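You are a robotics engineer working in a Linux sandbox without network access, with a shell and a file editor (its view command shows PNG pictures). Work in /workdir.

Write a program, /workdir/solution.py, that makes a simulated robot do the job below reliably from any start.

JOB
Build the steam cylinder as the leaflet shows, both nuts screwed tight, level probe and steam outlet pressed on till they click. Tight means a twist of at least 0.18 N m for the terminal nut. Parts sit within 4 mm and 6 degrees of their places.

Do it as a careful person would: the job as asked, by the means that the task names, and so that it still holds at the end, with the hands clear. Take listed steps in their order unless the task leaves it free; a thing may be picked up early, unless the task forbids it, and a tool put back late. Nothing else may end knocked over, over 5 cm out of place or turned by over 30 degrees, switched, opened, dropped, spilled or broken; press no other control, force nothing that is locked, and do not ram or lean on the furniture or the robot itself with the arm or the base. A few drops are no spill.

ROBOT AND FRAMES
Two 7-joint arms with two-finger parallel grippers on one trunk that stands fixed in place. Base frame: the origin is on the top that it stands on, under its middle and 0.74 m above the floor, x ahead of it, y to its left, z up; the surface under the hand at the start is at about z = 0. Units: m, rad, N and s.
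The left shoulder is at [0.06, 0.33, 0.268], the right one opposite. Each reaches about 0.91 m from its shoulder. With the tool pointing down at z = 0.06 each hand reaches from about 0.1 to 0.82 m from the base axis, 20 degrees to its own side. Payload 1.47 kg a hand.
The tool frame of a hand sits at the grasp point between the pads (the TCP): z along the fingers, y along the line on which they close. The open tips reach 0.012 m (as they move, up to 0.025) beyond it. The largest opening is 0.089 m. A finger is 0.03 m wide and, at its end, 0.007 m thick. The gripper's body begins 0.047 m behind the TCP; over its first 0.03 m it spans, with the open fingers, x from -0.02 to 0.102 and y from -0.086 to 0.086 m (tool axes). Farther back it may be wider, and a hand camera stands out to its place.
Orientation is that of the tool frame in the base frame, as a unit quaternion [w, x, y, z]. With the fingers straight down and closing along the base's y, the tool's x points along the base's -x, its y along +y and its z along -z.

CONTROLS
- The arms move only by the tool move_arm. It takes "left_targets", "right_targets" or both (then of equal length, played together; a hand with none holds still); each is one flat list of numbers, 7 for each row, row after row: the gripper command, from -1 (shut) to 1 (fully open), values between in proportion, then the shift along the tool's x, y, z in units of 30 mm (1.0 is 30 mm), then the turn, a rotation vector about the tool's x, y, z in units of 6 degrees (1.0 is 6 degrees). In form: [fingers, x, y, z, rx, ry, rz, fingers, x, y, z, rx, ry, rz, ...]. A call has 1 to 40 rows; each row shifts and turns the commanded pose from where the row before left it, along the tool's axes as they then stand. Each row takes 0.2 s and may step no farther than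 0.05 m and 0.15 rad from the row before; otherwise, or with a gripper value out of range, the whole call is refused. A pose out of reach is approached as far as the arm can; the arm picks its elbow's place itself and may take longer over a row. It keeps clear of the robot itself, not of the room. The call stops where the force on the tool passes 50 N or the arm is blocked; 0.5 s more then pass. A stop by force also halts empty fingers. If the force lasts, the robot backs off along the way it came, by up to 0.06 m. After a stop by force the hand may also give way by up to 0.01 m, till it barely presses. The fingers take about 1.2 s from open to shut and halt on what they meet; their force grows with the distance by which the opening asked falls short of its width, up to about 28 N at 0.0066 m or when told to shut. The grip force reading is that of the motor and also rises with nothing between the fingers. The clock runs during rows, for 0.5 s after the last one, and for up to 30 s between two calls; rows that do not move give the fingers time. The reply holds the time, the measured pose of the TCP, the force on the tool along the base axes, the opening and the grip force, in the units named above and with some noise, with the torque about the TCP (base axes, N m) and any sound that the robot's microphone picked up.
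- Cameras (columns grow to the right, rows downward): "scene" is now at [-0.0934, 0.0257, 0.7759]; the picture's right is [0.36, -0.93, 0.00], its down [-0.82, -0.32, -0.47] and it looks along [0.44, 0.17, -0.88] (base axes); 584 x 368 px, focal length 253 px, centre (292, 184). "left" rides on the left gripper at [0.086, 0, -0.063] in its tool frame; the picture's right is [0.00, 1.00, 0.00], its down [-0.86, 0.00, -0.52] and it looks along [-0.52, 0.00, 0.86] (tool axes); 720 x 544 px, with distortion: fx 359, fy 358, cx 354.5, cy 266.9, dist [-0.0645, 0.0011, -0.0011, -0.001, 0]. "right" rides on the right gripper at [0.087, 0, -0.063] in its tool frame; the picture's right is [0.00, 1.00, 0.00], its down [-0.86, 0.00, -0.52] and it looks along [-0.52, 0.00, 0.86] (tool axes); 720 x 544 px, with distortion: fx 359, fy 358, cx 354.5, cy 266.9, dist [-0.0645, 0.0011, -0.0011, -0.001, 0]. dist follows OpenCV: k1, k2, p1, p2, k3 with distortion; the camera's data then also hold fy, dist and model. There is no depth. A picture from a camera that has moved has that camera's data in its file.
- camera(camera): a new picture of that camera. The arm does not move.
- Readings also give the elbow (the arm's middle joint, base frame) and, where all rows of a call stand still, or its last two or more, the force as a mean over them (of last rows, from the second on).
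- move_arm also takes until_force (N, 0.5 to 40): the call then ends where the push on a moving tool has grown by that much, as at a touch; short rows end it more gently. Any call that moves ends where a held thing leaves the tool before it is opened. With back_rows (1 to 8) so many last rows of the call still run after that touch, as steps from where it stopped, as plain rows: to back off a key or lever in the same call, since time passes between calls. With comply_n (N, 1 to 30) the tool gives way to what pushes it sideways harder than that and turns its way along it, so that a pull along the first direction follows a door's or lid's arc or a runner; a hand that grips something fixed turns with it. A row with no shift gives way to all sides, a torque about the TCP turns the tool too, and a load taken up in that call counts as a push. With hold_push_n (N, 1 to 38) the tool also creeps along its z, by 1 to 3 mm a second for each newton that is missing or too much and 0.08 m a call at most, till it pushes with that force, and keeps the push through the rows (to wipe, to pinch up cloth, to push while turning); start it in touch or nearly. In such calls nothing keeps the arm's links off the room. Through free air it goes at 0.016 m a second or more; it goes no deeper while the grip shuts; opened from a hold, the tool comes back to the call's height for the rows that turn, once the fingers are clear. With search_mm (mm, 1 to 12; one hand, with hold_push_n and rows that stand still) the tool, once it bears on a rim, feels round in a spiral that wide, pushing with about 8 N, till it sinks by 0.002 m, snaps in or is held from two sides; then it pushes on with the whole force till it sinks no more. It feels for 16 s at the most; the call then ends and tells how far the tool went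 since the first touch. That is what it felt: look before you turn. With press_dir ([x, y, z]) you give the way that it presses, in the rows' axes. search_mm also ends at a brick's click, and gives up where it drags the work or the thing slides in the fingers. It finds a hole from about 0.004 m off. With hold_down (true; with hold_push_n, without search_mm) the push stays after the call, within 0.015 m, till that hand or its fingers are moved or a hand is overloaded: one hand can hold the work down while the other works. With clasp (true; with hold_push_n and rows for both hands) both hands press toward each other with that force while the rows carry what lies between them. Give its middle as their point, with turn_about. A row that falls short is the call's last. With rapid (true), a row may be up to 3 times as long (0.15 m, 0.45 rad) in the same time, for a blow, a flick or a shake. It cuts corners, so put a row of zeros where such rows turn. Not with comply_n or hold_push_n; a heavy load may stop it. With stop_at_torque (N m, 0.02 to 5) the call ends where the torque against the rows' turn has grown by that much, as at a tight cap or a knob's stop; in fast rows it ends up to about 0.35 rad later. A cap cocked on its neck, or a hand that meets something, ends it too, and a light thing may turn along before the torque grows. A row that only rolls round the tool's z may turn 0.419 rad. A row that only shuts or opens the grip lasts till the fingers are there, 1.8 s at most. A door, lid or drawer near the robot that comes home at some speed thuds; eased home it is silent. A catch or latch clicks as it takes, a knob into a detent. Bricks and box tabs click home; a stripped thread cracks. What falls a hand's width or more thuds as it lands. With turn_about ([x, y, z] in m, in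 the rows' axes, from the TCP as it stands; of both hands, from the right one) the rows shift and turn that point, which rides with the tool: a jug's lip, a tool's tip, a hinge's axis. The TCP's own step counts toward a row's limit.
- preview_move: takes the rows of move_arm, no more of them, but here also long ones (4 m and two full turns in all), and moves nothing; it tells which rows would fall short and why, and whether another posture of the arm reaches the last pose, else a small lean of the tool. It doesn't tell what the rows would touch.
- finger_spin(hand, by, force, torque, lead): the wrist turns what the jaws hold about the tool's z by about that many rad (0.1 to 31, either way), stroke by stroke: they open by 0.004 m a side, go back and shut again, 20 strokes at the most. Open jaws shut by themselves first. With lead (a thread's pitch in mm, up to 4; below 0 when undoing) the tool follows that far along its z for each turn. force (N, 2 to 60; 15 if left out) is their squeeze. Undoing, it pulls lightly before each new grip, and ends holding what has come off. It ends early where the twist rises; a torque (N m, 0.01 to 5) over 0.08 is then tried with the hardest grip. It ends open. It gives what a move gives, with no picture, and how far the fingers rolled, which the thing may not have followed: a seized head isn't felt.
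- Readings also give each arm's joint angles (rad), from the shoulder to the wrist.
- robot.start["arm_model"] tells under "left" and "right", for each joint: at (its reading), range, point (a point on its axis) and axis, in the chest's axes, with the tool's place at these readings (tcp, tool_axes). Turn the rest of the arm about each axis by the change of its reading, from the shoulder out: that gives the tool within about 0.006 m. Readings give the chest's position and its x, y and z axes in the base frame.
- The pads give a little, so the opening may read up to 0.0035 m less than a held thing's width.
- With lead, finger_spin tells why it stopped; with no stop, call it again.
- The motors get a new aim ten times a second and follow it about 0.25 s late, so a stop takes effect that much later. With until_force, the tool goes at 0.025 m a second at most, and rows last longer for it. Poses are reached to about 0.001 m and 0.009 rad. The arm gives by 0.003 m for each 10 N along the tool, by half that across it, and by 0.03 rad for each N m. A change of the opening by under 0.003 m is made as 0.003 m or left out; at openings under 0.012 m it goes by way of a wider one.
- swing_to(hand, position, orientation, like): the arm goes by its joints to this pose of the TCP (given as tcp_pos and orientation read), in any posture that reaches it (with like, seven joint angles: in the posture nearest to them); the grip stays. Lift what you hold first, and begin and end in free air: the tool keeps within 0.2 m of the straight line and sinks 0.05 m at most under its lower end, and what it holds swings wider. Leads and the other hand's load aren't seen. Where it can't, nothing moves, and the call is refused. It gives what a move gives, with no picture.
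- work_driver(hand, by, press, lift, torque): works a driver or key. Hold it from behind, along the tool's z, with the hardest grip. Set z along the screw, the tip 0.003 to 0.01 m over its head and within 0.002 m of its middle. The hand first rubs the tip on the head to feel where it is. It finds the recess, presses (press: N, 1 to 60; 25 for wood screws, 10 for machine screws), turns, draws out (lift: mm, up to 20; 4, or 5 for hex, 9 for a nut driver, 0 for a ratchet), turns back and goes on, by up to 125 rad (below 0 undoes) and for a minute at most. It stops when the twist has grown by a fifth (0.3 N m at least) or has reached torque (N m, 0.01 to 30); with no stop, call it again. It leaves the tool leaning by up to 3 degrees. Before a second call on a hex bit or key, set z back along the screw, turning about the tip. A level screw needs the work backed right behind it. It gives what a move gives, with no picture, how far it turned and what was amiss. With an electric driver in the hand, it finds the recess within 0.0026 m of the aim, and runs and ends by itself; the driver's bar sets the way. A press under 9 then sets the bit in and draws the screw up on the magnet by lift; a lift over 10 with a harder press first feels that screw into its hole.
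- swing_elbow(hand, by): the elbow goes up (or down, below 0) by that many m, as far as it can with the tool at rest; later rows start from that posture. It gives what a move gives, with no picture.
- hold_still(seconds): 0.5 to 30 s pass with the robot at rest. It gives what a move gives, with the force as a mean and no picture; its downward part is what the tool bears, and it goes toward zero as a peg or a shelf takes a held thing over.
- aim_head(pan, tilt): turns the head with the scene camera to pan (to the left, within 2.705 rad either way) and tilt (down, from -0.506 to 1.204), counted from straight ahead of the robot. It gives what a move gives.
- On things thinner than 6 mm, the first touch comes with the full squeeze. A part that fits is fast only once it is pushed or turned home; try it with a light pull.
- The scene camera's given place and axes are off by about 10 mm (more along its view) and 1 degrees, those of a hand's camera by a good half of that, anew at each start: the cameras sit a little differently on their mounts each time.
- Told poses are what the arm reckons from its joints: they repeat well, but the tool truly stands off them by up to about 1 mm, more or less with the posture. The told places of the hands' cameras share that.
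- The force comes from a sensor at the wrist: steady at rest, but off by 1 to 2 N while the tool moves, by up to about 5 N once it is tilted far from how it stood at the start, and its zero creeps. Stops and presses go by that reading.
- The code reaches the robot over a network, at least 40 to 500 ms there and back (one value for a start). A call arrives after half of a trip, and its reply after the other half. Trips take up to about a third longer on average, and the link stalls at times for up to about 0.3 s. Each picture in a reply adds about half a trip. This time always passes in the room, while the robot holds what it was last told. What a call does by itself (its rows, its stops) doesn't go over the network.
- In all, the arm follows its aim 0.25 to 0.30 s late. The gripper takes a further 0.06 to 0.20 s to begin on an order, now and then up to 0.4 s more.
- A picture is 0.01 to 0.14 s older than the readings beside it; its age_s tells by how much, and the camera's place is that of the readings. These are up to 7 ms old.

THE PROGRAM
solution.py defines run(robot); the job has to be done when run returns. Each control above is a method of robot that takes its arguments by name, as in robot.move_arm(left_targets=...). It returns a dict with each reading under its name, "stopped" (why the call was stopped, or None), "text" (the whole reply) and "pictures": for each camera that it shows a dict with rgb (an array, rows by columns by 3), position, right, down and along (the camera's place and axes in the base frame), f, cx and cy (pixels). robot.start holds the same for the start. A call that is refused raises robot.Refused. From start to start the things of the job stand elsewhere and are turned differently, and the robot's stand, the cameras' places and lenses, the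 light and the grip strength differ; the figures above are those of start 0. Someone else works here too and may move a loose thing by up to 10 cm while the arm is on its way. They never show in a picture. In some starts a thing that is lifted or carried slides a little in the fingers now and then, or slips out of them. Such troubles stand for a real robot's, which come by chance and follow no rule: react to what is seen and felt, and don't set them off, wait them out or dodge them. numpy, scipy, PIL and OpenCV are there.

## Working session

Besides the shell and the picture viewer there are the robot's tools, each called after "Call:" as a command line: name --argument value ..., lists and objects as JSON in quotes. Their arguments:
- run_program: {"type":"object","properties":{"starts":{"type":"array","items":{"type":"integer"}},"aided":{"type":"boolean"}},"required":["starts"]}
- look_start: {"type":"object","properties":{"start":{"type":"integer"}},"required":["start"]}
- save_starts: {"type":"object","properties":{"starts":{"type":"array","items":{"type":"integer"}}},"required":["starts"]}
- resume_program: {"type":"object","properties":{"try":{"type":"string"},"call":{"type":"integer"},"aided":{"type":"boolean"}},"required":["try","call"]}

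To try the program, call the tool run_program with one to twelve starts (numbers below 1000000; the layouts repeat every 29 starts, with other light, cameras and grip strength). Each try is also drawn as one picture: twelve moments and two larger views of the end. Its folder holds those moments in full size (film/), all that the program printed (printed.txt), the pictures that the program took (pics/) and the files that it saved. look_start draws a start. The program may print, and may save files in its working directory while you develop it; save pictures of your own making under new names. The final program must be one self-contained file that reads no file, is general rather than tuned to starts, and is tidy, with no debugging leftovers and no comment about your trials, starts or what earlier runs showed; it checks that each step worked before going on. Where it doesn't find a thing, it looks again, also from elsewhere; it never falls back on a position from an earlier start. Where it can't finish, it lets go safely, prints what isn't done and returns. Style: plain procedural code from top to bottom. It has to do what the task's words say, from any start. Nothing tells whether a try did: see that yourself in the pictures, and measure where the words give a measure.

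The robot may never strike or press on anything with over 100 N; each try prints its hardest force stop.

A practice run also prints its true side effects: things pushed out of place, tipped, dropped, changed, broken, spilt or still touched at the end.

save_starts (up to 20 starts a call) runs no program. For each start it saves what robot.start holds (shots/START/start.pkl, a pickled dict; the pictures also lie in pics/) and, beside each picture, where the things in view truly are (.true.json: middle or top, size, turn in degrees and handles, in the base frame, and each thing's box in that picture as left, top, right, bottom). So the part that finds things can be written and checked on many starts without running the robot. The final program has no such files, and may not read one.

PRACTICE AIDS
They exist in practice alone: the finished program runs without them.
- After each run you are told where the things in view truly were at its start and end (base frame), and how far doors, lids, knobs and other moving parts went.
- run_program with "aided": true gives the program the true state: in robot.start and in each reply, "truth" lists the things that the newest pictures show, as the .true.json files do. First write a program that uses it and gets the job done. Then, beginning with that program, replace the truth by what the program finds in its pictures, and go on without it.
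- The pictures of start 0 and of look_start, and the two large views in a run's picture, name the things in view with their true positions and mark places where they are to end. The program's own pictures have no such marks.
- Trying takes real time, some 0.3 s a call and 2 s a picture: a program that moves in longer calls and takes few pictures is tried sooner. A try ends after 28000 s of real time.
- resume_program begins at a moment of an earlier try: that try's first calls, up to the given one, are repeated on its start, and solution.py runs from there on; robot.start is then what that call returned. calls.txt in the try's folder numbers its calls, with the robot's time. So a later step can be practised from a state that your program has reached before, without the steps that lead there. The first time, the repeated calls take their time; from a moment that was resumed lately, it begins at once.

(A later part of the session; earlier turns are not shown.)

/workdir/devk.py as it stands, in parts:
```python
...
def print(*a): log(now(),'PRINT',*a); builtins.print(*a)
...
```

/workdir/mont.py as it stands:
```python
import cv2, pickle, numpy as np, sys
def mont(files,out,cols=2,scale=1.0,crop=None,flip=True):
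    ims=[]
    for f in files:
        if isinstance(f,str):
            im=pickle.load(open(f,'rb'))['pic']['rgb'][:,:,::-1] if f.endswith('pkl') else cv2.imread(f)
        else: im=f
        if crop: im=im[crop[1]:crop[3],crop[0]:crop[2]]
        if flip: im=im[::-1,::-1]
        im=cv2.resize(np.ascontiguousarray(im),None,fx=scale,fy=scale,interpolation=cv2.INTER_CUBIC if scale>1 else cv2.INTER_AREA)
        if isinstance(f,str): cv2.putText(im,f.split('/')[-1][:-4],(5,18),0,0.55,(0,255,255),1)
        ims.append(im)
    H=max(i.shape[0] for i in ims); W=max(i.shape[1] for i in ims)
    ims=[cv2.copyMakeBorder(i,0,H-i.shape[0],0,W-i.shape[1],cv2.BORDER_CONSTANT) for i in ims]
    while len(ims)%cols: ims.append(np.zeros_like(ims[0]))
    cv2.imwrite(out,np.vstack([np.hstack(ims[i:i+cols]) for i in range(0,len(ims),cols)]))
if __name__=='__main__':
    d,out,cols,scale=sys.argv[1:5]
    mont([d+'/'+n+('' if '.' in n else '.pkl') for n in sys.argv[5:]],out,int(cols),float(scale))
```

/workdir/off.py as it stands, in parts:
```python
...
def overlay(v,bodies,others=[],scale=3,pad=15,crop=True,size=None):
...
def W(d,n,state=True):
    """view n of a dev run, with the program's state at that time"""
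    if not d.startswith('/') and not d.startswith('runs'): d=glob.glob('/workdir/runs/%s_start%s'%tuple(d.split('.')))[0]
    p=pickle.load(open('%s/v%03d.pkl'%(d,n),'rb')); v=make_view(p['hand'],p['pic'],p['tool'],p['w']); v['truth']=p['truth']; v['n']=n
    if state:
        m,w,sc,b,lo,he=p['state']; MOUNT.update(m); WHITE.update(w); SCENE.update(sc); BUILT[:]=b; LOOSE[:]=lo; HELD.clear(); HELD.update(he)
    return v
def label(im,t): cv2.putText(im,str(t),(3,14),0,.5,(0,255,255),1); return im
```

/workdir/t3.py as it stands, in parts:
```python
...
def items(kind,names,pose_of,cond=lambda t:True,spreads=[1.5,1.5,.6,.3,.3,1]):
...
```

```bash
cd /workdir; sed -n '/STEP 5/,/STEP 7/p' runs/022_start68/log.txt | cut -c1-260; grep -h -A0 "seated.* lid" runs/02[1-3]*/log.txt | cut -c1-200
```

```text
 709.7   50 #317 STEP 5 lid
 723.7   51 #324   identify v63,64 0.57 lid [439.9, 269.2, 24.9] t0.0 h-0 ERR [-0.1, -0.8, 0.9] true t0 y-90
 723.7   51 #324   grasp left y-195 l0 [439.9, 269.2, 44.9] w 0.024 open 0.0380 pad [0.0, 0.0, 16.9]
 734.5   51 #329   follow v65 0.30 d [-0.7, -0.0, 0.0] lid [439.2, 269.2, 24.0] t0.0 h-0 ERR [-0.8, -0.8, 0.0] true t0 y-90
     744.6   51 #333 move_ l  p [438.2, 269.5, 169.1] y-195 l-0 q [8, -12, 1, 140, 0, 52, -6] F [0.0, 0.0, -0.1] w 0.0 stopped in row 4 (left hand): the held thing left the tool; the commanded pose is now the measured one
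 744.6   51 #333 PRINT Trying again: the left hand was stopped: stopped in row 4 (left hand): the held thing left the tool; the commanded pose is now the measured one
 744.6   51 #333 STEP 5 lid
 758.3   52 #341   seated v66,67 0.05 None
 803.0   57 #359   identify v72,73 0.57 lid [440.2, 268.5, 25.2] t0.1 h4 ERR [0.2, -0.5, 1.2] true t0 y-86
 803.0   63 #359 stock 7 of 7 l[440, 269] t0 o[131, -129] t101 p[215, -311] t90 w[320, -81] t0 w[320, -141] t0 n[278, -236] t0 n[306, -38] t0
 826.8   65 #367   identify v74,75 0.59 lid [440.3, 268.5, 25.2] t0.0 h4 ERR [0.3, -0.5, 1.2] true t0 y-86
 826.8   65 #367   grasp left y-191 l0 [440.3, 268.5, 44.9] w 0.024 open 0.0380 pad [0.0, 0.0, 16.9]
 838.3   65 #372   follow v76 0.05 d [-4.6, 3.8, 0.0] lid [435.8, 272.3, 24.0] t0.0 h4 ERR [-1.2, -64.7, 0.0] true t0 y-85
 838.3   65 #372 PRINT Trying again: the lid is no longer where it was
 838.3   65 #372 STEP 5 lid
 850.3   65 #378   seated v77,78 0.05 None
 890.5   71 #395   identify v83,84 0.53 lid [437.2, 336.2, 25.1] t0.0 h5 ERR [0.2, -0.8, 1.1] true t0 y-85
 890.5   77 #395 stock 7 of 7 l[437, 336] t0 o[131, -129] t101 p[215, -311] t90 w[319, -81] t0 w[319, -141] t0 n[278, -236] t0 n[306, -38] t0
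 914.1   78 #403   identify v85,86 0.56 lid [437.3, 336.1, 25.1] t0.1 h5 ERR [0.3, -0.9, 1.1] true t0 y-85
 914.1   78 #403   grasp left y-175 l0 [437.3, 336.1, 44.9] w 0.024 open 0.0380 pad [0.0, 0.0, 16.9]
 925.8   78 #408   follow v87 0.34 d [-0.5, 0.1, 0.0] lid [436.8, 336.2, 24.1] t0.1 h5 ERR [-0.2, -0.8, 0.1] true t0 y-85
 941.8   79 #416   grip v88 [36.0] d [-0.0, 0.6, -0.8] [-0.2, 0.0, 0.2] w 0.026 lid [354.7, 78.7, 219.2] t0.1 h1 ERR [-0.3, -0.3, 1.2] true t0 y-89 PRIOR  [-0.3, 0.3, 0.4] 
 941.8   79 #416   review v88 [354.7, 79.0, -0.2] 0.7 p[0.6, 0.4] c[1.0, 50.7] s[1.1, 50.4] c[-2.8, -49.8] s[-0.7, -50.1] [[0.355, 0.08, 0.081]]
 950.9   79 #421   sink True dz -3.3 F [-0.4, -0.1, -0.9]
 954.0   79 #423   sink True dz 4.0 F [-0.9, 0.2, 0.1]
 966.4   79 #431   review v89,90 [354.7, 78.9, 0.5] 0.7 p[0.6, 0.4] c[1.0, 50.7] s[1.0, 50.6] c[-2.8, -49.8] s[-0.7, -50.2] [[0.355, 0.08, 0.081]]
 966.4   79 #431   seated v89,90 0.52 dz 3.1 lid [355.3, 78.8, 157.1] t2.1 h0 ERR [0.3, -1.2, 0.1] true t2 y-90
 966.4   79 #431 STEP 6 washer
 984.6   80 #439   identify v91,92 0.54 washer [318.9, -140.8, 23.9] t0.0 h0 ERR [-1.1, -0.8, -0.1] true t0 y-90
 984.6   80 #439   grasp right y-138 l0 [318.9, -140.8, 43.8] w 0.024 open 0.0380 pad [0.0, 0.0, 20.4]
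 995.0   80 #444   follow v93 0.56 d [0.1, -0.2, -0.0] washer [319.0, -141.0, 23.5] t0.0 h0 ERR [-1.0, -1.0, -0.5] true t0 y-90
1013.8   80 #452   grip v94 [30.0] d [-0.0, -0.0, -0.7] [0.0, 0.0, 0.0] w 0.024 washer [354.1, 129.0, 209.4] t0.2 h-129 ERR [-0.9, -1.0, 0.4] true t0 y-81 PRIOR  [-0.9, -1.1, -0.3] 
1013.8   81 #452   review v94 [354.2, 78.6, 0.5] 0.7 p[0.6, 0.4] c[1.0, 50.7] s[1.3, 50.9] c[-2.8, -49.8] s[-6.2, -50.4] [[0.355, 0.08, 0.081]]
1019.3   81 #454   sink True dz 0.4 F [-1.2, 0.8, 2.9]
1034.2   81 #462   review v95,96 [355.0, 78.9, 0.0] 0.8 p[0.6, 0.4] c[1.0, 50.7] s[1.1, 51.5] c[-2.8, -49.8] s[-0.7, -49.6] [[0.355, 0.08, 0.081]]
1034.2   81 #462   seated v95,96 0.57 dz -0.8 washer [355.9, 130.3, 163.7] t1.7 h1 ERR [-0.1, -0.7, -1.3] true t0 y-81
1034.2   81 #462 STEP 7 washer
 516.5   35 #295   seated v57,58 0.51 dz 0.5 lid [354.8, 129.8, 154.5] t0.3 h-0 ERR [-1.2, 0.8, 0.5] true t0 y-90
--
 716.9   62 #360   seated v75,76 0.55 dz 0.2 lid [354.8, 229.5, 154.2] t0.3 h-0 ERR [-1.2, -0.5, 0.2] true t0 y-90
--
 859.8   65 #368   seated v74,75 0.48 dz 0.2 lid [354.4, 181.5, 154.2] t0.4 h1 ERR [-0.6, 1.5, 0.2] true t0 y-89
--
 966.4   79 #431   seated v89,90 0.52 dz 3.1 lid [355.3, 78.8, 157.1] t2.1 h0 ERR [0.3, -1.2, 0.1] true t2 y-90
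--
 836.0   95 #439   seated v97,98 0.55 dz 0.1 lid [355.9, 80.5, 154.1] t0.2 h0 ERR [-0.1, 0.5, 0.1] true t0 y-90
--
 488.5   34 #281   seated v53,54 0.53 dz 0.3 lid [357.0, 130.1, 154.3] t0.2 h0 ERR [1.0, 0.1, 0.3] true t0 y-90
--
 482.3   37 #279   seated v53,54 0.54 dz 0.2 lid [355.1, 130.3, 154.2] t0.2 h0 ERR [-0.9, 0.3, 0.2] true t0 y-90
--
 485.1   37 #282   seated v53,54 0.57 dz 0.3 lid [354.9, 179.5, 154.3] t0.0 h-0 ERR [-0.1, -0.5, 0.3] true t0 y-90
--
 568.3   52 #308   seated v60,61 0.53 dz 0.6 lid [354.5, 180.9, 154.6] t0.2 h1 ERR [0.5, -0.1, 0.6] true t0 y-89
--
 479.5   36 #281   seated v53,54 0.53 dz 0.5 lid [353.7, 180.1, 154.5] t0.2 h1 ERR [-0.3, -0.9, 0.5] true t0 y-89
--
 525.8   41 #286   seated v55,56 0.53 dz 0.3 lid [356.2, 127.7, 154.3] t0.1 h-0 ERR [1.2, -1.3, 0.3] true t0 y-90
--
 522.8   37 #287   seated v53,54 0.53 dz 0.5 lid [354.0, 179.1, 154.5] t0.1 h-1 ERR [-2.0, -0.9, 0.5] true t0 y-91
--
 640.9   38 #280   seated v53,54 0.53 dz 0.1 lid [353.0, 228.7, 154.1] t0.3 h1 ERR [-1.0, -0.3, 0.1] true t0 y-89
--
 532.1   36 #288   seated v55,56 0.55 dz 3.5 lid [355.7, 129.2, 157.5] t1.8 h-0 ERR [-0.3, -0.8, 0.5] true t2 y-90
--
 668.4   56 #340   seated v63,64 0.57 dz 0.5 lid [353.9, 179.3, 154.5] t0.2 h-0 ERR [-1.1, -0.7, 0.5] true t0 y-90
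--
 601.1   41 #283   seated v53,54 0.56 dz 0.1 lid [356.4, 80.2, 154.1] t0.2 h1 ERR [0.4, 1.2, 0.1] true t0 y-89
--
 518.5   41 #281   seated v53,54 0.59 dz 0.3 lid [354.8, 81.1, 154.3] t0.2 h0 ERR [-0.2, 1.1, 0.3] true t0 y-90
--
 633.7   54 #318   seated v64,65 0.54 dz 0.5 lid [354.6, 179.9, 154.5] t0.2 h1 ERR [-1.4, 0.9, 0.5] true t0 y-89
```

```bash
cd /workdir; cat > t27.py <<'E'
from off import *
for d,ns in (('023.92',(54,55,56,61,66,70,75,80,85,90)),('022.68',(88,89,95,100,105,110,115,120))):
    for n in ns:
        try: v=W(d,n)
        except Exception as e: continue
        print(d,n,[(t['name'][:6],t['centre'],t['tilt']) for t in v['truth'] if any(k in t['name'] for k in ('lid','gasket','bar','strainer'))])
v=W('023.92',55); print([t for t in v['truth'] if 'lid' in t['name']])
ims=[]
for d,n in (('023.92',55),('023.92',56),('022.68',89),('022.68',90)):
    v=W(d,n); ims.append(label(overlay(v,[(SOLIDS['shell'][:1],SCENE['shell'])],size=600),n))
mont(ims,'o.png',2)
E
python3 t27.py; ls runs/023_start92 | grep -v '^v0\|^v1\|state'; sed -n '/STEP 7/,$p' runs/023_start92/log.txt | grep -v "grasp\|review" | cut -c1-240 | head -60
```

```text
023.92 54 [('tall s', [0.355, 0.13, 0.078], 0), ('spacer', [0.356, 0.131, 0.117], 0), ('rim ga', [0.356, 0.13, 0.14], 0), ('cylind', [0.355, 0.129, 0.218], 0)]
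023.92 55 [('tall s', [0.356, 0.13, 0.078], 0), ('spacer', [0.355, 0.13, 0.117], 0), ('rim ga', [0.356, 0.13, 0.14], 0), ('cylind', [0.356, 0.13, 0.157], 2)]
023.92 56 [('tall s', [0.356, 0.13, 0.078], 0), ('spacer', [0.355, 0.13, 0.117], 0), ('rim ga', [0.356, 0.13, 0.14], 0), ('cylind', [0.356, 0.13, 0.157], 2)]
023.92 61 [('tall s', [0.356, 0.13, 0.078], 0), ('spacer', [0.355, 0.13, 0.117], 0), ('rim ga', [0.356, 0.13, 0.14], 0), ('cylind', [0.356, 0.13, 0.154], 0)]
023.92 66 [('tall s', [0.356, 0.13, 0.078], 0), ('spacer', [0.355, 0.13, 0.117], 0), ('rim ga', [0.356, 0.13, 0.14], 0), ('cylind', [0.356, 0.13, 0.154], 0)]
023.92 70 [('tall s', [0.356, 0.13, 0.078], 0), ('spacer', [0.355, 0.13, 0.117], 0), ('rim ga', [0.356, 0.13, 0.14], 0), ('cylind', [0.356, 0.13, 0.154], 0)]
023.92 75 [('tall s', [0.356, 0.13, 0.078], 0), ('spacer', [0.356, 0.13, 0.117], 0), ('rim ga', [0.356, 0.13, 0.14], 0), ('cylind', [0.355, 0.131, 0.154], 0)]
023.92 80 [('tall s', [0.356, 0.13, 0.078], 0), ('spacer', [0.356, 0.13, 0.117], 0), ('rim ga', [0.356, 0.13, 0.14], 0), ('cylind', [0.356, 0.13, 0.154], 0)]
023.92 85 [('tall s', [0.355, 0.13, 0.078], 0), ('spacer', [0.355, 0.131, 0.117], 0), ('rim ga', [0.356, 0.13, 0.14], 0), ('cylind', [0.355, 0.131, 0.154], 0)]
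023.92 90 [('tall s', [0.355, 0.13, 0.078], 0), ('spacer', [0.355, 0.131, 0.117], 0), ('rim ga', [0.356, 0.13, 0.14], 0), ('cylind', [0.355, 0.131, 0.154], 0)]
022.68 88 [('tall s', [0.355, 0.08, 0.078], 0), ('spacer', [0.356, 0.08, 0.117], 0), ('rim ga', [0.355, 0.081, 0.14], 0), ('cylind', [0.355, 0.079, 0.218], 0)]
022.68 89 [('tall s', [0.355, 0.08, 0.078], 0), ('spacer', [0.356, 0.08, 0.117], 0), ('rim ga', [0.356, 0.08, 0.14], 0), ('cylind', [0.355, 0.08, 0.157], 2)]
022.68 95 [('tall s', [0.355, 0.08, 0.078], 0), ('spacer', [0.356, 0.08, 0.117], 0), ('rim ga', [0.356, 0.08, 0.14], 0), ('cylind', [0.356, 0.08, 0.154], 0)]
022.68 100 [('tall s', [0.355, 0.08, 0.078], 0), ('spacer', [0.356, 0.08, 0.117], 0), ('rim ga', [0.356, 0.08, 0.14], 0), ('cylind', [0.356, 0.08, 0.154], 0)]
022.68 105 [('tall s', [0.355, 0.08, 0.078], 0), ('spacer', [0.356, 0.081, 0.117], 0), ('rim ga', [0.356, 0.08, 0.14], 0), ('cylind', [0.355, 0.08, 0.154], 0)]
022.68 110 [('tall s', [0.355, 0.08, 0.078], 0), ('spacer', [0.356, 0.081, 0.117], 0), ('rim ga', [0.356, 0.08, 0.14], 0), ('cylind', [0.355, 0.08, 0.154], 0)]
[{'name': 'cylinder lid', 'centre': [0.356, 0.13, 0.157], 'size': [0.151, 0.151, 0.024], 'yaw': -90.0, 'tilt': 2, 'foot_top_z': [0.142, 0.172]}]
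calls.log
calls.txt
film
film.png
log.txt
pics
printed.txt
solution.py
 596.1   38 #320 STEP 7 washer
 615.6   38 #329   identify v63,64 0.64 washer [319.5, -31.6, 23.7] t0.0 h0 ERR [-0.5, -1.6, -0.3] true t0 y-90
 627.8   39 #335   follow v65 0.58 d [-0.1, -0.1, -0.0] washer [319.4, -31.7, 23.5] t0.0 h0 ERR [-0.6, -1.7, -0.5] true t0 y-90
 644.3   39 #343   grip v66 0.34 d [0.0, 0.2, -1.8] [-0.0, 0.0, 0.0] w 0.0236 washer [355.9, 79.0, 210.2] t0.2 h-121 ERR [-0.1, -2.0, 0.2] true t0 y-71 PRIOR  [-0.4, -2.2, -0.7] 
 652.3   39 #348   sink True dz 0.1 F [-1.3, -0.5, 2.6]
 666.5   40 #356   seated v67,68 0.59 dz 0.4 washer [356.0, 79.7, 164.9] t1.1 h0 ERR [-0.0, -0.3, -0.1] true t0 y-71
 666.5   40 #356 STEP 8 nut
 679.6   40 #363   identify v69,70 0.60 nut [210.0, -72.8, 19.3] t0.0 h0 ERR [0.0, -0.8, 0.3] true t0 y-89
 689.5   41 #368   follow v71 0.58 d [0.1, 0.7, -0.0] nut [210.1, -72.1, 19.0] t0.0 h0 ERR [0.1, -0.1, 0.0] true t0 y-89
 705.8   41 #376   grip v72 0.58 d [0.0, 0.8, -1.0] [0.0, 0.0, -0.0] w 0.0252 nut [355.8, 179.3, 214.0] t0.1 h148 ERR [-0.2, -0.7, -0.0] true t0 y-45 PRIOR  [0.8, -0.4, -0.2] 
     728.9   41 #380 move_ l {'hold_push_n': 8, 'search_mm': 4} p [360.4, 179.1, 199.4] y-211 l-0 q [25, -24, 1, 145, 1, 59, -5] F [-2.0, 1.7, 8.2] w 0.0252 the left tool went since the first touch: [0.0039, -0.0004, -0.0012]
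 729.9   41 #381   sink True dz -2.3 F [-2.2, 1.8, 8.0]
 741.9   42 #389   seated v73,74 0.49 dz 6.9 nut [355.3, 179.3, 180.9] t1.6 h-0 ERR [0.3, -0.7, 0.9] true t0 y-45
 746.0   42 #392   follow v75 0.48 d [-0.3, 0.3, 0.0] nut [355.2, 179.6, 180.9] t0.0 h0 ERR [0.2, -0.4, 0.9] true t0 y-45
     803.1   42 #394 finge l  p [356.4, 180.0, 196.8] y88 l-0 q [60, -29, -30, 146, -16, 61, -51] F [0.4, -0.2, 0.3] w 0.0388 fingers rolled: 14.992 | strokes: 6
     861.6   42 #396 finge l  p [355.6, 180.8, 194.6] y88 l0 q [59, -29, -30, 147, -16, 60, -51] F [0.1, 0.2, 0.2] w 0.0392 fingers rolled: 14.992 | strokes: 6
     905.1   42 #398 finge l  p [354.7, 180.3, 192.8] y67 l0 q [56, -28, -26, 147, -14, 60, -74] F [0.2, 0.0, 0.2] w 0.0392 fingers rolled: 7.383 | strokes: 5 | stopped: the twist at the wrist rose to the torque asked for
 916.6   43 #406   seated v76,77 0.51 dz 1.8 nut [355.1, 179.2, 175.8] t1.2 h-0 ERR [1.1, -0.8, 1.8] true t0 y-39
 916.6   43 #406 STEP 9 nut
 936.4   43 #416   identify v78,79 0.53 nut [243.6, 25.5, 18.7] t0.0 h-0 ERR [-0.4, -1.5, -0.3] true t0 y41
 948.2   44 #423   follow v80 0.40 d [0.3, 0.1, 0.0] nut [243.9, 25.6, 19.0] t0.0 h-0 ERR [-0.1, -1.4, 0.0] true t0 y41
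 965.2   44 #431   grip v81 0.46 d [0.0, 0.6, -1.2] [0.0, 0.0, 0.0] w 0.0252 nut [356.0, 79.1, 214.6] t0.1 h-130 ERR [0.0, -1.9, 0.6] true t0 y2 PRIOR  [-0.3, -1.4, -0.1] 
 972.3   44 #436   sink True dz 0.1 F [-0.1, -0.2, 1.8]
 985.4   45 #444   seated v82,83 0.54 dz 6.7 nut [356.6, 79.7, 180.7] t1.4 h1 ERR [0.6, -0.3, 0.7] true t0 y2
 990.1   45 #448   follow v84 0.44 d [-0.3, 0.7, 0.0] nut [356.5, 80.3, 180.7] t0.0 h0 ERR [0.5, 0.3, 0.7] true t0 y2
    1046.9   45 #450 finge l  p [356.2, 81.1, 196.3] y75 l1 q [35, -14, 5, 137, 1, 57, -66] F [0.3, -0.2, 0.7] w 0.0388 fingers rolled: 14.992 | strokes: 6
    1106.2   45 #452 finge l  p [355.9, 81.1, 193.9] y75 l0 q [31, -14, 9, 138, 2, 56, -67] F [0.3, 0.2, 0.8] w 0.038 fingers rolled: 14.992 | strokes: 6
    1149.1   45 #454 finge l  p [355.8, 80.5, 191.9] y-187 l0 q [18, -14, 21, 137, 6, 57, 28] F [0.2, 0.1, 0.8] w 0.0392 fingers rolled: 7.732 | strokes: 5 | stopped: the twist at the wrist rose to the torque asked for
1160.0   46 #462   seated v85,86 0.50 dz 1.0 nut [355.4, 79.2, 175.0] t2.0 h1 ERR [0.4, -1.8, 1.0] true t0 y8
1160.0   46 #462 STEP 10 probe
1177.5   46 #471   identify v87,88 0.52 probe [310.2, -231.0, 20.3] t90.0 h-126 ERR [0.2, -2.0, 0.3] true t90 y-35
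1188.5   48 #476   follow v89 0.48 d [0.1, 0.1, -0.0] probe [310.4, -230.9, 20.0] t90.0 h-126 ERR [0.4, -1.9, 0.0] true t90 y-35
1194.0   48 #478   lay down at [412.1, -262.7, 20.0] t90
1205.8   49 #483   grip v90 0.49 d [0.0, -0.1, 3.0] [0.0, 0.0, -0.0] w 0.0156 probe [432.0, -243.5, 46.2] t89.9 h45 ERR [1.0, 0.5, -3.8] true t90 y136 PRIOR  [0.6, 0.3, -0.2] 
1231.4   49 #496   identify v91,92 0.48 probe [430.6, -245.4, 21.0] t90.0 h46 ERR [-0.4, -2.4, 1.0] true t90 y135
1244.0   49 #501   follow v93 0.50 d [0.2, 0.8, 0.0] probe [430.8, -244.7, 20.0] t90.0 h46 ERR [-0.2, -1.7, 0.0] true t90 y135
1261.8   50 #509   grip v94 0.34 d [-0.3, 0.2, -0.7] [-0.1, 0.0, 0.0] w 0.0156 probe [307.0, 129.4, 207.7] t0.1 h-112 ERR [-0.0, -1.6, 0.7] true t1 y57 PRIOR  [0.2, -0.7, -0.0] 
1266.2   50 #511   sink True dz -1.1 F [0.5, 0.7, 0.2]
1279.5   50 #519   seated v95,96 0.45 dz 21.1 probe [304.6, 128.8, 171.1] t1.2 h1 ERR [-1.4, -1.2, -1.9] true t3 y57
    1303.9   51 #538 move_ l  p [306.3, 129.0, 203.5] y-225 l-0 q [40, -29, -1, 148, 0, 60, -5] F [0.6, 0.2, 12.6] w 0.0 heard: snap [0.8, 1.5, 12.3]
1314.7   51 #545   seated v97,98 0.61 dz -0.6 probe [307.3, 129.2, 149.4] t1.6 h0 ERR [0.3, -0.8, -1.6] true t1 y57
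1314.7   51 #545 STEP 11 outlet
1318.5   51 #546   PREVIEW left [172.3, -140.0, 139.6] y90 l0 left hand would fall short: row 3, 4 (row 3: the arm would meet the other arm; short by 0.02 m and 0.0 rad; another posture of the arm reaches the last pose)
1320.5   51 #547   PREVIEW left [172.3, -140.0, 139.6] y-225 l0 left hand would fall short: row 1, 2, 3, 4 (row 1: the arm would meet the other arm; short by 0.027 m and 0.0 rad; another posture of the arm reaches the last pose)
1320.5   51 #547   NOSWING left [172.3, -140.0, 285.0] y45 l0
1320.5   51 #547   NOSWING left [172.3, -140.0, 255.0] y45 l0
1320.5   51 #547   NOSWING left [172.3, -140.0, 230.0] y45 l0
1334.2   53 #554   identify v99,100 0.54 outlet [177.6, -142.3, 21.5] t77.7 h-30 ERR [-0.4, -1.3, 0.5] true t77 y62
1344.3   53 #559   follow v101 0.55 d [0.7, -0.2, 0.0] outlet [178.3, -142.5, 21.8] t77.7 h-30 ERR [0.3, -1.5, 0.8] true t77 y62
1362.5   54 #567   grip v102 0.55 d [0.2, 0.8, 0.4] [-0.0, 0.0, -0.1] w 0.0228 outlet [354.1, 128.8, 211.5] t0.3 h161 ERR [-0.9, -0.2, 0.5] true t1 y-101 PRIOR  [-0.1, 0.4, 1.3] 
    1370.4   54 #570 move_ l {'hold_push_n': 8, 'search_mm': 4} p [370.2, 125.5, 197.6] y-199 l33 q [29, 10, 1, 109, 6, 93, 9] F [0.1, -0.3, 3.0] w 0.0228 the left tool went since the first touch: [-0.0003, 0.0003, -0.0114] | stopped in row
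1371.3   54 #571   sink True dz -0.4 F [-0.9, 0.6, 7.1]
1383.7   54 #579   seated v103,104 0.49 dz 2.1 outlet [355.2, 129.5, 175.1] t0.2 h0 ERR [0.2, -0.5, 1.1] true t0 y-99
    1398.3   54 #588 move_ l  p [355.9, 129.0, 220.6] y-225 l-0 q [33, -21, 1, 140, 0, 62, -11] F [-3.3, 2.6, 18.3] w 0.0 heard: snap [-1.9, 1.0, 14.0]
1408.8   55 #595   seated v105,106 0.50 dz 0.5 outlet [355.2, 129.6, 173.5] t0.2 h1 ERR [0.2, -0.4, 0.5] true t0 y-99
1412.8   55 #596 PRINT The steam cylinder is built.
```

View /workdir/o.png

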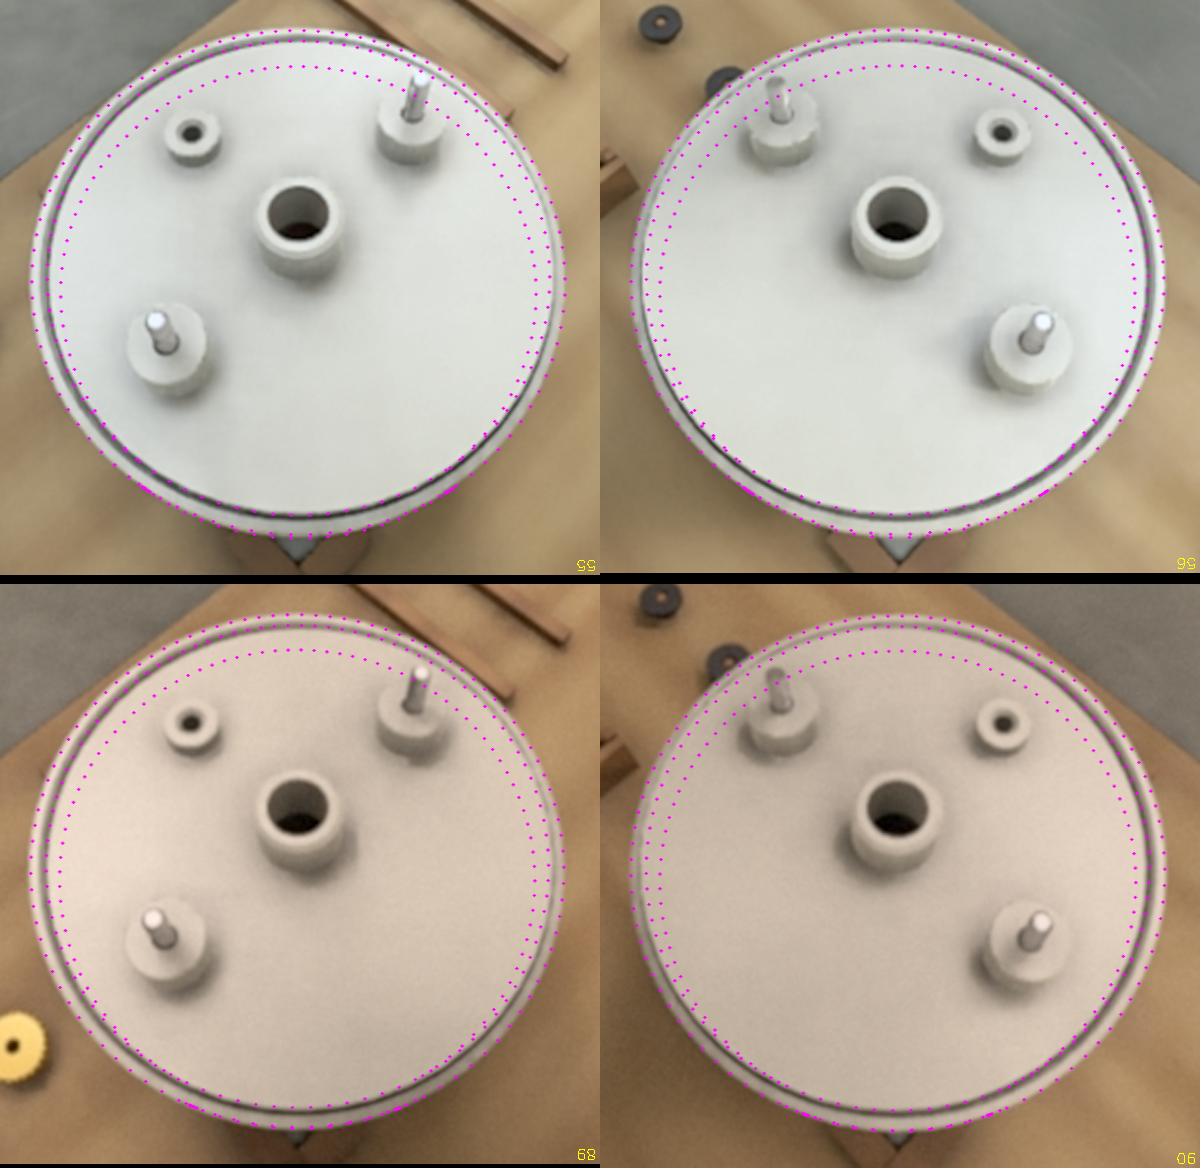

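```bash
cd /workdir; grep -H "left the tool\|has slipped" runs/02[0-4]*/calls.log runs/02[0-4]*/log.txt | grep -v "PRINT Trying again: the .* hand was" | sed 's/runs\///; s/q \[.*\] F/F/; s/the commanded pose.*//' | cut -c1-190 | grep -v "log.txt.*move_" 
```

```text
021_start6/calls.log: 392.3   27 #181 move_ l  p [445.3, -122.7, 229.1] y-90 l25 F [0.3, 0.2, -0.3] w 0.0 heard: thud | stopped in row 5 (left hand): the held thing left the tool; 
022_start62/calls.log: 388.0   31 #192 move_ r {'until_force': 15} p [445.5, -127.5, 64.9] y-90 l-0 F [-0.4, 0.2, 0.3] w 0.0 stopped in row 6 (right hand): the held thing left the tool; 
022_start65/calls.log: 192.9   32 #78 move_ l  p [490.6, -134.0, 72.6] y45 l-0 F [-0.5, 0.0, 0.0] w 0.0 heard: thud | stopped in row 9 (left hand): the held thing left the tool; 
022_start68/calls.log: 744.6   51 #333 move_ l  p [438.2, 269.5, 169.1] y-195 l-0 F [0.0, 0.0, -0.1] w 0.0 stopped in row 4 (left hand): the held thing left the tool; 
022_start69/calls.log: 306.5   31 #169 move_ r {'until_force': 15} p [226.3, 21.4, 104.2] y-90 l-30 F [-0.3, -0.5, -0.1] w 0.0 stopped in row 12 (right hand): the held thing left the tool; 
022_start69/calls.log: 510.3   54 #269 move_ l  p [328.8, 229.7, 203.5] y-124 l-0 F [0.4, -0.1, -0.2] w 0.0 stopped in row 5 (left hand): the held thing left the tool; 
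022_start69/calls.log: 728.3   81 #382 swing l  p [414.7, 197.6, 292.9] y-181 l0 F [-2.4, -7.8, -0.2] w 0.0 heard: thud | stopped (left hand): the held thing left the tool; 
023_start112/calls.log: 327.4   30 #177 move_ r  p [446.1, -122.9, 127.8] y90 l-30 F [0.0, 0.3, 0.0] w 0.0 heard: thud | stopped in row 7 (right hand): the held thing left the tool; 
023_start88/calls.log: 687.3   46 #369 move_ r  p [286.5, -209.5, 288.6] y-155 l-0 F [-0.3, 0.1, 0.6] w 0.0 heard: thud | stopped in row 8 (right hand): the held thing left the tool; 
023_start88/calls.log:1081.5   74 #496 move_ r  p [461.8, -220.9, 285.3] y44 l-68 F [-3.8, 2.3, 0.1] w 0.0 heard: thud | stopped in row 8 (right hand): the held thing left the tool; 
023_start88/calls.log:1174.0   87 #538 move_ r  p [439.5, -231.1, 248.0] y38 l-68 F [-3.8, 2.4, -0.8] w 0.0 heard: thud | stopped in row 7 (right hand): the held thing left the tool; 
023_start88/calls.log:1267.1  100 #580 move_ r  p [437.1, -229.8, 256.9] y37 l-68 F [-3.8, 1.2, -0.5] w 0.0 heard: thud | stopped in row 8 (right hand): the held thing left the tool; 
023_start91/calls.log:1210.8   69 #468 move_ r  p [444.8, -128.5, 74.4] y-135 l-0 F [-0.8, 0.0, -0.3] w 0.0 stops so far: 1, the hardest at 50 N | stopped in row 9 (right hand): the held thi
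023_start91/calls.log:1329.5   85 #513 move_ l  p [407.6, 431.0, 131.7] y-260 l22 F [1.3, -0.6, -0.2] w 0.0 heard: thud | stops so far: 1, the hardest at 50 N | stopped in row 7 (left hand):
023_start98/calls.log:1372.1  128 #633 move_ r {'until_force': 15} p [179.4, -272.2, 57.5] y-179 l33 F [-0.2, 0.0, -0.4] w 0.0 stopped in row 5 (right hand): the held thing left the tool; 
023_start98/calls.log:1556.9  187 #704 move_ r  p [461.0, -261.4, 252.3] y46 l-68 F [0.4, 0.1, 0.5] w 0.0 heard: thud | stopped in row 7 (right hand): the held thing left the tool; 
023_start99/calls.log:1082.9   81 #456 move_ l  p [157.0, -159.3, 159.7] y-177 l0 F [-0.7, 0.4, -0.4] w 0.0 stopped in row 4 (left hand): the held thing left the tool; 
024_start88/calls.log:1098.7    2 #24 move_ r  p [461.6, -221.1, 264.1] y44 l-68 F [-4.1, 2.1, 0.1] w 0.0 heard: thud | stopped in row 7 (right hand): the held thing left the tool; 
021_start6/log.txt: 392.3   27 #181 PRINT Stopped: the left hand was stopped: stopped in row 5 (left hand): the held thing left the tool; 
022_start62/log.txt: 388.0   31 #192 PRINT Trying again: the bar has slipped
022_start69/log.txt: 306.5   31 #169 PRINT Trying again: the bar has slipped
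022_start69/log.txt:     728.3   81 #382 swing l  p [414.7, 197.6, 292.9] y-181 l0 F [-2.4, -7.8, -0.2] w 0.0 heard: thud | stopped (left hand): the held thing left the tool; 
023_start98/log.txt:1372.1  128 #633 PRINT Trying again: the nut has slipped
```

```bash
cd /workdir; cat mock.py; cat reg.py; cat t21.py; cat allmock.sh
```

```text
# kinematic mock: control flow and planning only; vision is replaced by the truth
import sys,os,glob,pickle,time
for f in sorted(glob.glob('/workdir/src/*.py')): exec(compile(open(f).read(),f,'exec'))
sys.path.insert(0,'/workdir'); from tab import load
LAY=int(sys.argv[1]); st=pickle.load(open('/workdir/shots/0/start.pkl','rb')); th=load(LAY)
HH={'strainer':108,'electrode':160,'bar':10,'gasket':5,'lid':24,'washer':5,'nut':14,'probe':56,'outlet':46}
src=open('/workdir/t8h.py').read(); exec(src[src.index('NAMES='):src.index('def setup')])
WORLD=[{'kind':k,'pose':true_pose(k,t)} for k,n in NAMES.items() for t in th.get(n,[])]
SH=shift(*th['cylinder shell'][0]['centre'][:2])
class Robot:
    Refused=type('Refused',(Exception,),{})
    start=st
    def __init__(s): s.p={}; s.w={h:FULL_OPENING for h in HANDS}; s.t=0; s.held={}; s.n=0
    def reply(s,**k):
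        r=dict(stopped=None,text='',time_s=s.t,pictures={}); s.n+=1
        for h in HANDS:
            p=s.p.setdefault(h,tool_pose(h)); x,y,z,w=Rotation.from_matrix(p[:3,:3]).as_quat()
            r.update({h+'_tcp_pos':p[:3,3].copy(),h+'_orientation':[w,x,y,z],h+'_gripper_width':s.w[h],h+'_wrist_force':[0,0,0],h+'_joint angles':(lambda j:[0]*7 if j is None else j)(posture(h,p))})
            if h in s.held: s.held[h][0]['pose']=p@s.held[h][1]
        r.update(k); return r
    def preview_move(s,**k): return {'text':'every row is in reach'}
    def swing_to(s,hand,position,orientation,like):
        w,x,y,z=orientation; p=shift(*position); p[:3,:3]=Rotation.from_quat([x,y,z,w]).as_matrix(); s.p[hand]=p; s.t+=2.5; return s.reply()
    def hold_still(s,seconds): s.t+=seconds; return s.reply()
    def camera(s,camera): return s.reply(pictures={camera:st['pictures'][camera]})
    def finger_spin(s,hand,**k): s.t+=150; return s.reply(stopped='torque',**{'fingers rolled':15})
    def move_arm(s,**k):
        h='left' if 'left_targets' in k else 'right'; rows=np.reshape(k[h+'_targets'],(-1,7)); p=s.p.setdefault(h,tool_pose(h))
        for r in rows:
            assert np.linalg.norm(r[1:4])*.03<=.05 and np.linalg.norm(r[4:])*np.radians(6)<=.15,r
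            p=p@shift(*(r[1:4]*.03))@turn(r[4:]*np.radians(6)); s.t+=max(.2,np.linalg.norm(r[1:4])*.03/.025*('until_force' in k))
        s.p[h]=p; s.t+=.8; w=(rows[-1,0]+1)/2*FULL_OPENING
        if w>0: s.held.pop(h,None); s.w[h]=w
        elif h not in s.held:
            s.w[h]=0
            if LAST and is_near(LAST[0]['tool'],p,.004,3):
                g=LAST.pop(); part=near(g['kind'],middle(g['kind'],g['tool']@g['grip'])); s.held[h]=(part,inverse(p)@part['pose']); s.w[h]=g['width']
        return s.reply(text='heard: snap' if 'stop_at_torque' in k else '')
LAST=[]
def near(kind,point): return min((p for p in WORLD if p['kind']==kind),key=lambda p:np.linalg.norm(middle(kind,p['pose'])-point))
def make_view(hand,picture,tool,opening): return dict(lens=None,hand=hand,tool=tool,opening=opening)
def find_shell(v): return .6,SH
def calibrate(h,a,b): SCENE.update(shell=SH,board=SH); return .6
def leads(v,kind,n): return [(.5,p['pose']) for p in WORLD if p['kind']==kind and np.linalg.norm((p['pose']-SH)[:2,3])>.08]
def identify(v,kind,point,*a): assert v; return .5,near(kind,point)['pose']
def follow(v,s,pose,*a): assert v; return .5,pose
def refine(v,s,pose,*a): return .5,pose
def by_colour(v,k,f,o): return f
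def measure_grip(v,g): return g['grip']
cd0=come_down_on
def come_down_on(part,g):
    print('   %4.0f %3.0fs %s %s y%.0f l%.0f w%.0f'%(ROBOT['robot'].t,time.process_time(),part['kind'],g['hand'],heading(g['tool'][:3,1])-90,lean_of(g['tool']),g.get('width',0)*1000)); LAST[:]=[g] if 'grip' in g else []; return cd0(part,g)
SAVE=False; os.makedirs('/tmp/mk%d'%LAY,exist_ok=True); os.chdir('/tmp/mk%d'%LAY); open('log.txt','w'); open('calls.log','w')
if len(sys.argv)>2:
    mg0=measure_grip
    def measure_grip(v,g): BEST.append(0); return mg0(v,g)
    exec(open('/workdir/devk.py').read())
r=Robot(); run(r); print('layout',LAY,'robot time %.0f'%r.t,'calls',r.n,'cpu %.0f'%time.process_time())
# regression set of close identifications from dev runs
from off import *
import re
def cases(kinds=None,pat='runs/02[2-9]_start*'):
    for d in sorted(glob.glob(pat)):
        if not os.path.exists(d+'/log.txt'): continue
        for l in open(d+'/log.txt'):
            m=re.search(r'identify v([\d,]+) ([\d.]+) (\w+) \[([^\]]*)\] t(\S+) h(\S+) ERR \[([^\]]*)\] true t(\d+)',l)
            if m and (not kinds or m.group(3) in kinds):
                e=np.array(eval(m.group(7)))
                if np.linalg.norm(e)<15 and os.path.exists('%s/v%03d.pkl'%(d,int(m.group(1).split(',')[0]))):
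                    yield d,[int(x) for x in m.group(1).split(',')],m.group(3),np.array(eval(m.group(4)))/1000,float(m.group(5)),int(m.group(8)),float(m.group(2))
def load(c):
    views=[W(c[0],n) for n in c[1]]
    part=min([p for p in LOOSE if p['kind']==c[2]],key=lambda p:np.linalg.norm(middle(c[2],p['pose'])-c[3]),default=None)
    if part is not None and np.linalg.norm(middle(c[2],part['pose'])-c[3])>.03: part=None
    return views,part
from reg import *
import collections
st=collections.defaultdict(list); gaps=collections.defaultdict(list); R=[]
for c in cases():
    views,part=load(c); k=c[2]
    s,pose=identify(views,k,c[3],.014,part)
    R.append((c,s,pose))
    if abs(tilt(pose)-c[5])>8: print('WRONG',c,s); continue
    gaps[k,round(c[5]/10)*10].append(support_gap(k,pose)*1000)
    if k in COLOURS:
        core=dict(SOLIDS[k][0]); core["size"] = np.maximum(core["size"] - 0.003, 0.001)
        if core["round"] and core["hole"]: core["hole"] += 0.003
        P=apply(pose,surface([core]))
        for v in views:
            Q=P[in_sight(v,P,bodies(part))]
            if len(Q)<5: continue
            r,g,b=np.log((colours_at(v,Q)+1)/WHITE[v['hand']]).T
            st[k].append([np.median(r-g),np.median(b-g),np.median(g),coloured(v,k,Q).mean()])
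pickle.dump(R,open('reg.pkl','wb'))
for k,a in st.items():
    a=np.array(a); print(k,len(a),COLOURS[k]); print(np.percentile(a,[0,3,50,97,100],axis=0).T.round(2))
for k,a in sorted(gaps.items()): print(k,len(a),np.percentile(a,[0,10,50,90,100]).round(1))
seq 0 28 | xargs -P2 -I{} sh -c 'python3 mock.py {} > /tmp/mock{}.txt 2>&1'
for i in $(seq 0 28); do echo "$(tail -1 /tmp/mock$i.txt) picks $(grep -c ' w[1-9]' /tmp/mock$i.txt) $(grep -h -E 'Trying|Stopped|Not done|Error' /tmp/mock$i.txt | head -2 | tr '\n' ' ')"; done
```

```bash
cd /workdir; cat > t28.py <<'E'
import glob,re,collections,numpy as np
D=collections.defaultdict(list)
for f in sorted(glob.glob('runs/02[2-3]*/log.txt')):
    k=None;last=None;felt=False
    for l in open(f):
        m=re.search(r'STEP \d+ (\w+)',l)
        if m: k=m.group(1); last=None; felt=False
        if 'search_mm' in l: felt=True
        m=re.search(r'sink (\w+) dz (\S+)',l)
        if m: last=float(m.group(2))
        m=re.search(r'seated \S+ \S+ dz (\S+) \w+ \[.*?\] t(\S+)',l)
        if m and last is not None: D[k].append('%.1f%s/%s'%(last,'f' if felt else '',m.group(1))); last=None
for k,v in D.items(): print(k,' '.join(v))
E
python3 t28.py
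```

```text
strainer -1.0/0.5 -0.3/-0.9 1.3/0.4 -0.5/-0.2 1.3/-0.3 1.0/-0.2 -1.3/-1.0 -0.4/-0.4 1.0/-0.3 0.7/0.5 -0.2/-0.4 -0.5/-0.0 -0.2/0.2 0.6/0.3 -1.3/-0.3 0.6/-0.2 0.2/-0.4 -0.8/0.1
electrode 0.0/1.2 1.9/0.7 1.8/2.0 3.0/1.2 -1.7/2.0 0.3/1.5 1.8/0.9 2.5/0.5 -0.5/1.1 -0.8/1.2 2.0/2.0 -1.0/1.7 0.1/0.2 0.3/0.5 -0.4/1.6 -0.3/0.8 2.1/1.1 -0.7f/0.9 -0.3/2.2 0.3/2.5 0.3/1.3 0.7/1.3 -1.3/1.3 -0.0/0.7 15.1f/0.4 0.2/1.0 -0.1/1.1 -0.9/1.5 -0.5/0.9 -0.4/1.8 0.3/1.5 -0.5/1.3 0.0/0.8 -0.1/0.1 -0.2/0.9 -0.7/0.9
bar 0.4/1.1 0.1/0.4 -1.1/1.6 0.7/1.3 4.5/1.0 0.3/0.8 0.6/0.6 0.6/1.0 1.0/0.7 1.0/1.1 -0.4/0.3 -0.0f/0.8 0.5/0.4 0.8/1.1 0.5/0.4 0.9/0.8 0.9/0.6 1.2/1.0
gasket -0.0/-0.0 0.5/-0.3 -0.8/-0.2 0.8/-0.3 -0.2/-0.2 0.4/-0.3 0.8/-0.5 0.5/-0.5 -0.2/-0.3 0.7/0.0 0.3/-0.1 -0.9/-0.2 -0.2/-0.3 0.8/-0.1 0.6/-0.2 0.4/-0.1 0.1/-0.2 -1.3/-0.3
lid 3.8/0.5 1.6/0.2 0.9/0.2 4.0/3.1 3.2/0.1 0.8/0.3 1.4/0.2 1.0/0.3 0.7f/0.6 0.3f/0.5 1.2/0.3 -0.4/0.5 1.0f/0.1 2.6/3.5 1.4/0.5 1.3/0.1 0.4/0.3 1.7f/0.5
washer -1.0f/-0.0 -1.4f/1.0 0.6/-0.2 0.7/-0.1 -0.2/0.1 -0.2/0.3 0.4/-0.8 0.4/-0.5 0.0/0.2 1.0/-0.4 -0.0/0.3 0.8/0.6 0.1/-0.3 0.2/0.2 -0.7f/-0.3 -1.5/-0.0 0.6/0.0 -0.7/0.1 -2.8/0.2 1.6/0.2 2.7/0.1 -0.1/0.1 0.7/-0.1 1.1/-0.0 -1.1/-0.1 0.4f/0.0 1.2/0.3 0.1/0.4 1.6/0.0 0.5/-0.2 0.7/-0.2 0.1/-0.2 -1.5/-0.3 -0.5/0.2 0.8/0.7 0.5/0.6
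nut -1.8f/7.0 -8.3f/-3.5 -0.6/6.7 -0.6f/7.2 0.5/5.9 1.0/5.7 -1.1/6.4 -0.4/6.4 0.2/5.5 0.2/7.1 -0.6/5.4 0.7/7.3 -0.1/6.7 -0.1/6.5 1.5/7.7 -7.5f/-2.2 0.3/6.7 0.6/6.4 0.1/7.1 1.2/7.4 -2.3f/6.9 0.1/6.7 -0.2/6.0 0.1/7.3 1.4/7.3 -0.5/6.2 -1.5/7.0 -2.3/-2.0 0.6/7.3 0.2/6.3
probe -10.9f/12.2 -10.6f/12.2 -0.6/20.5 -0.8/21.7 -3.3f/19.0 -1.1/21.1 -1.5/20.4 -4.2f/18.7 -4.1f/21.6
outlet 0.6/1.7 -0.1/1.5 1.2/2.1 0.7/1.6 1.0/2.2 -0.4f/2.1 0.6f/2.1 0.7f/2.1 0.5f/1.8
```

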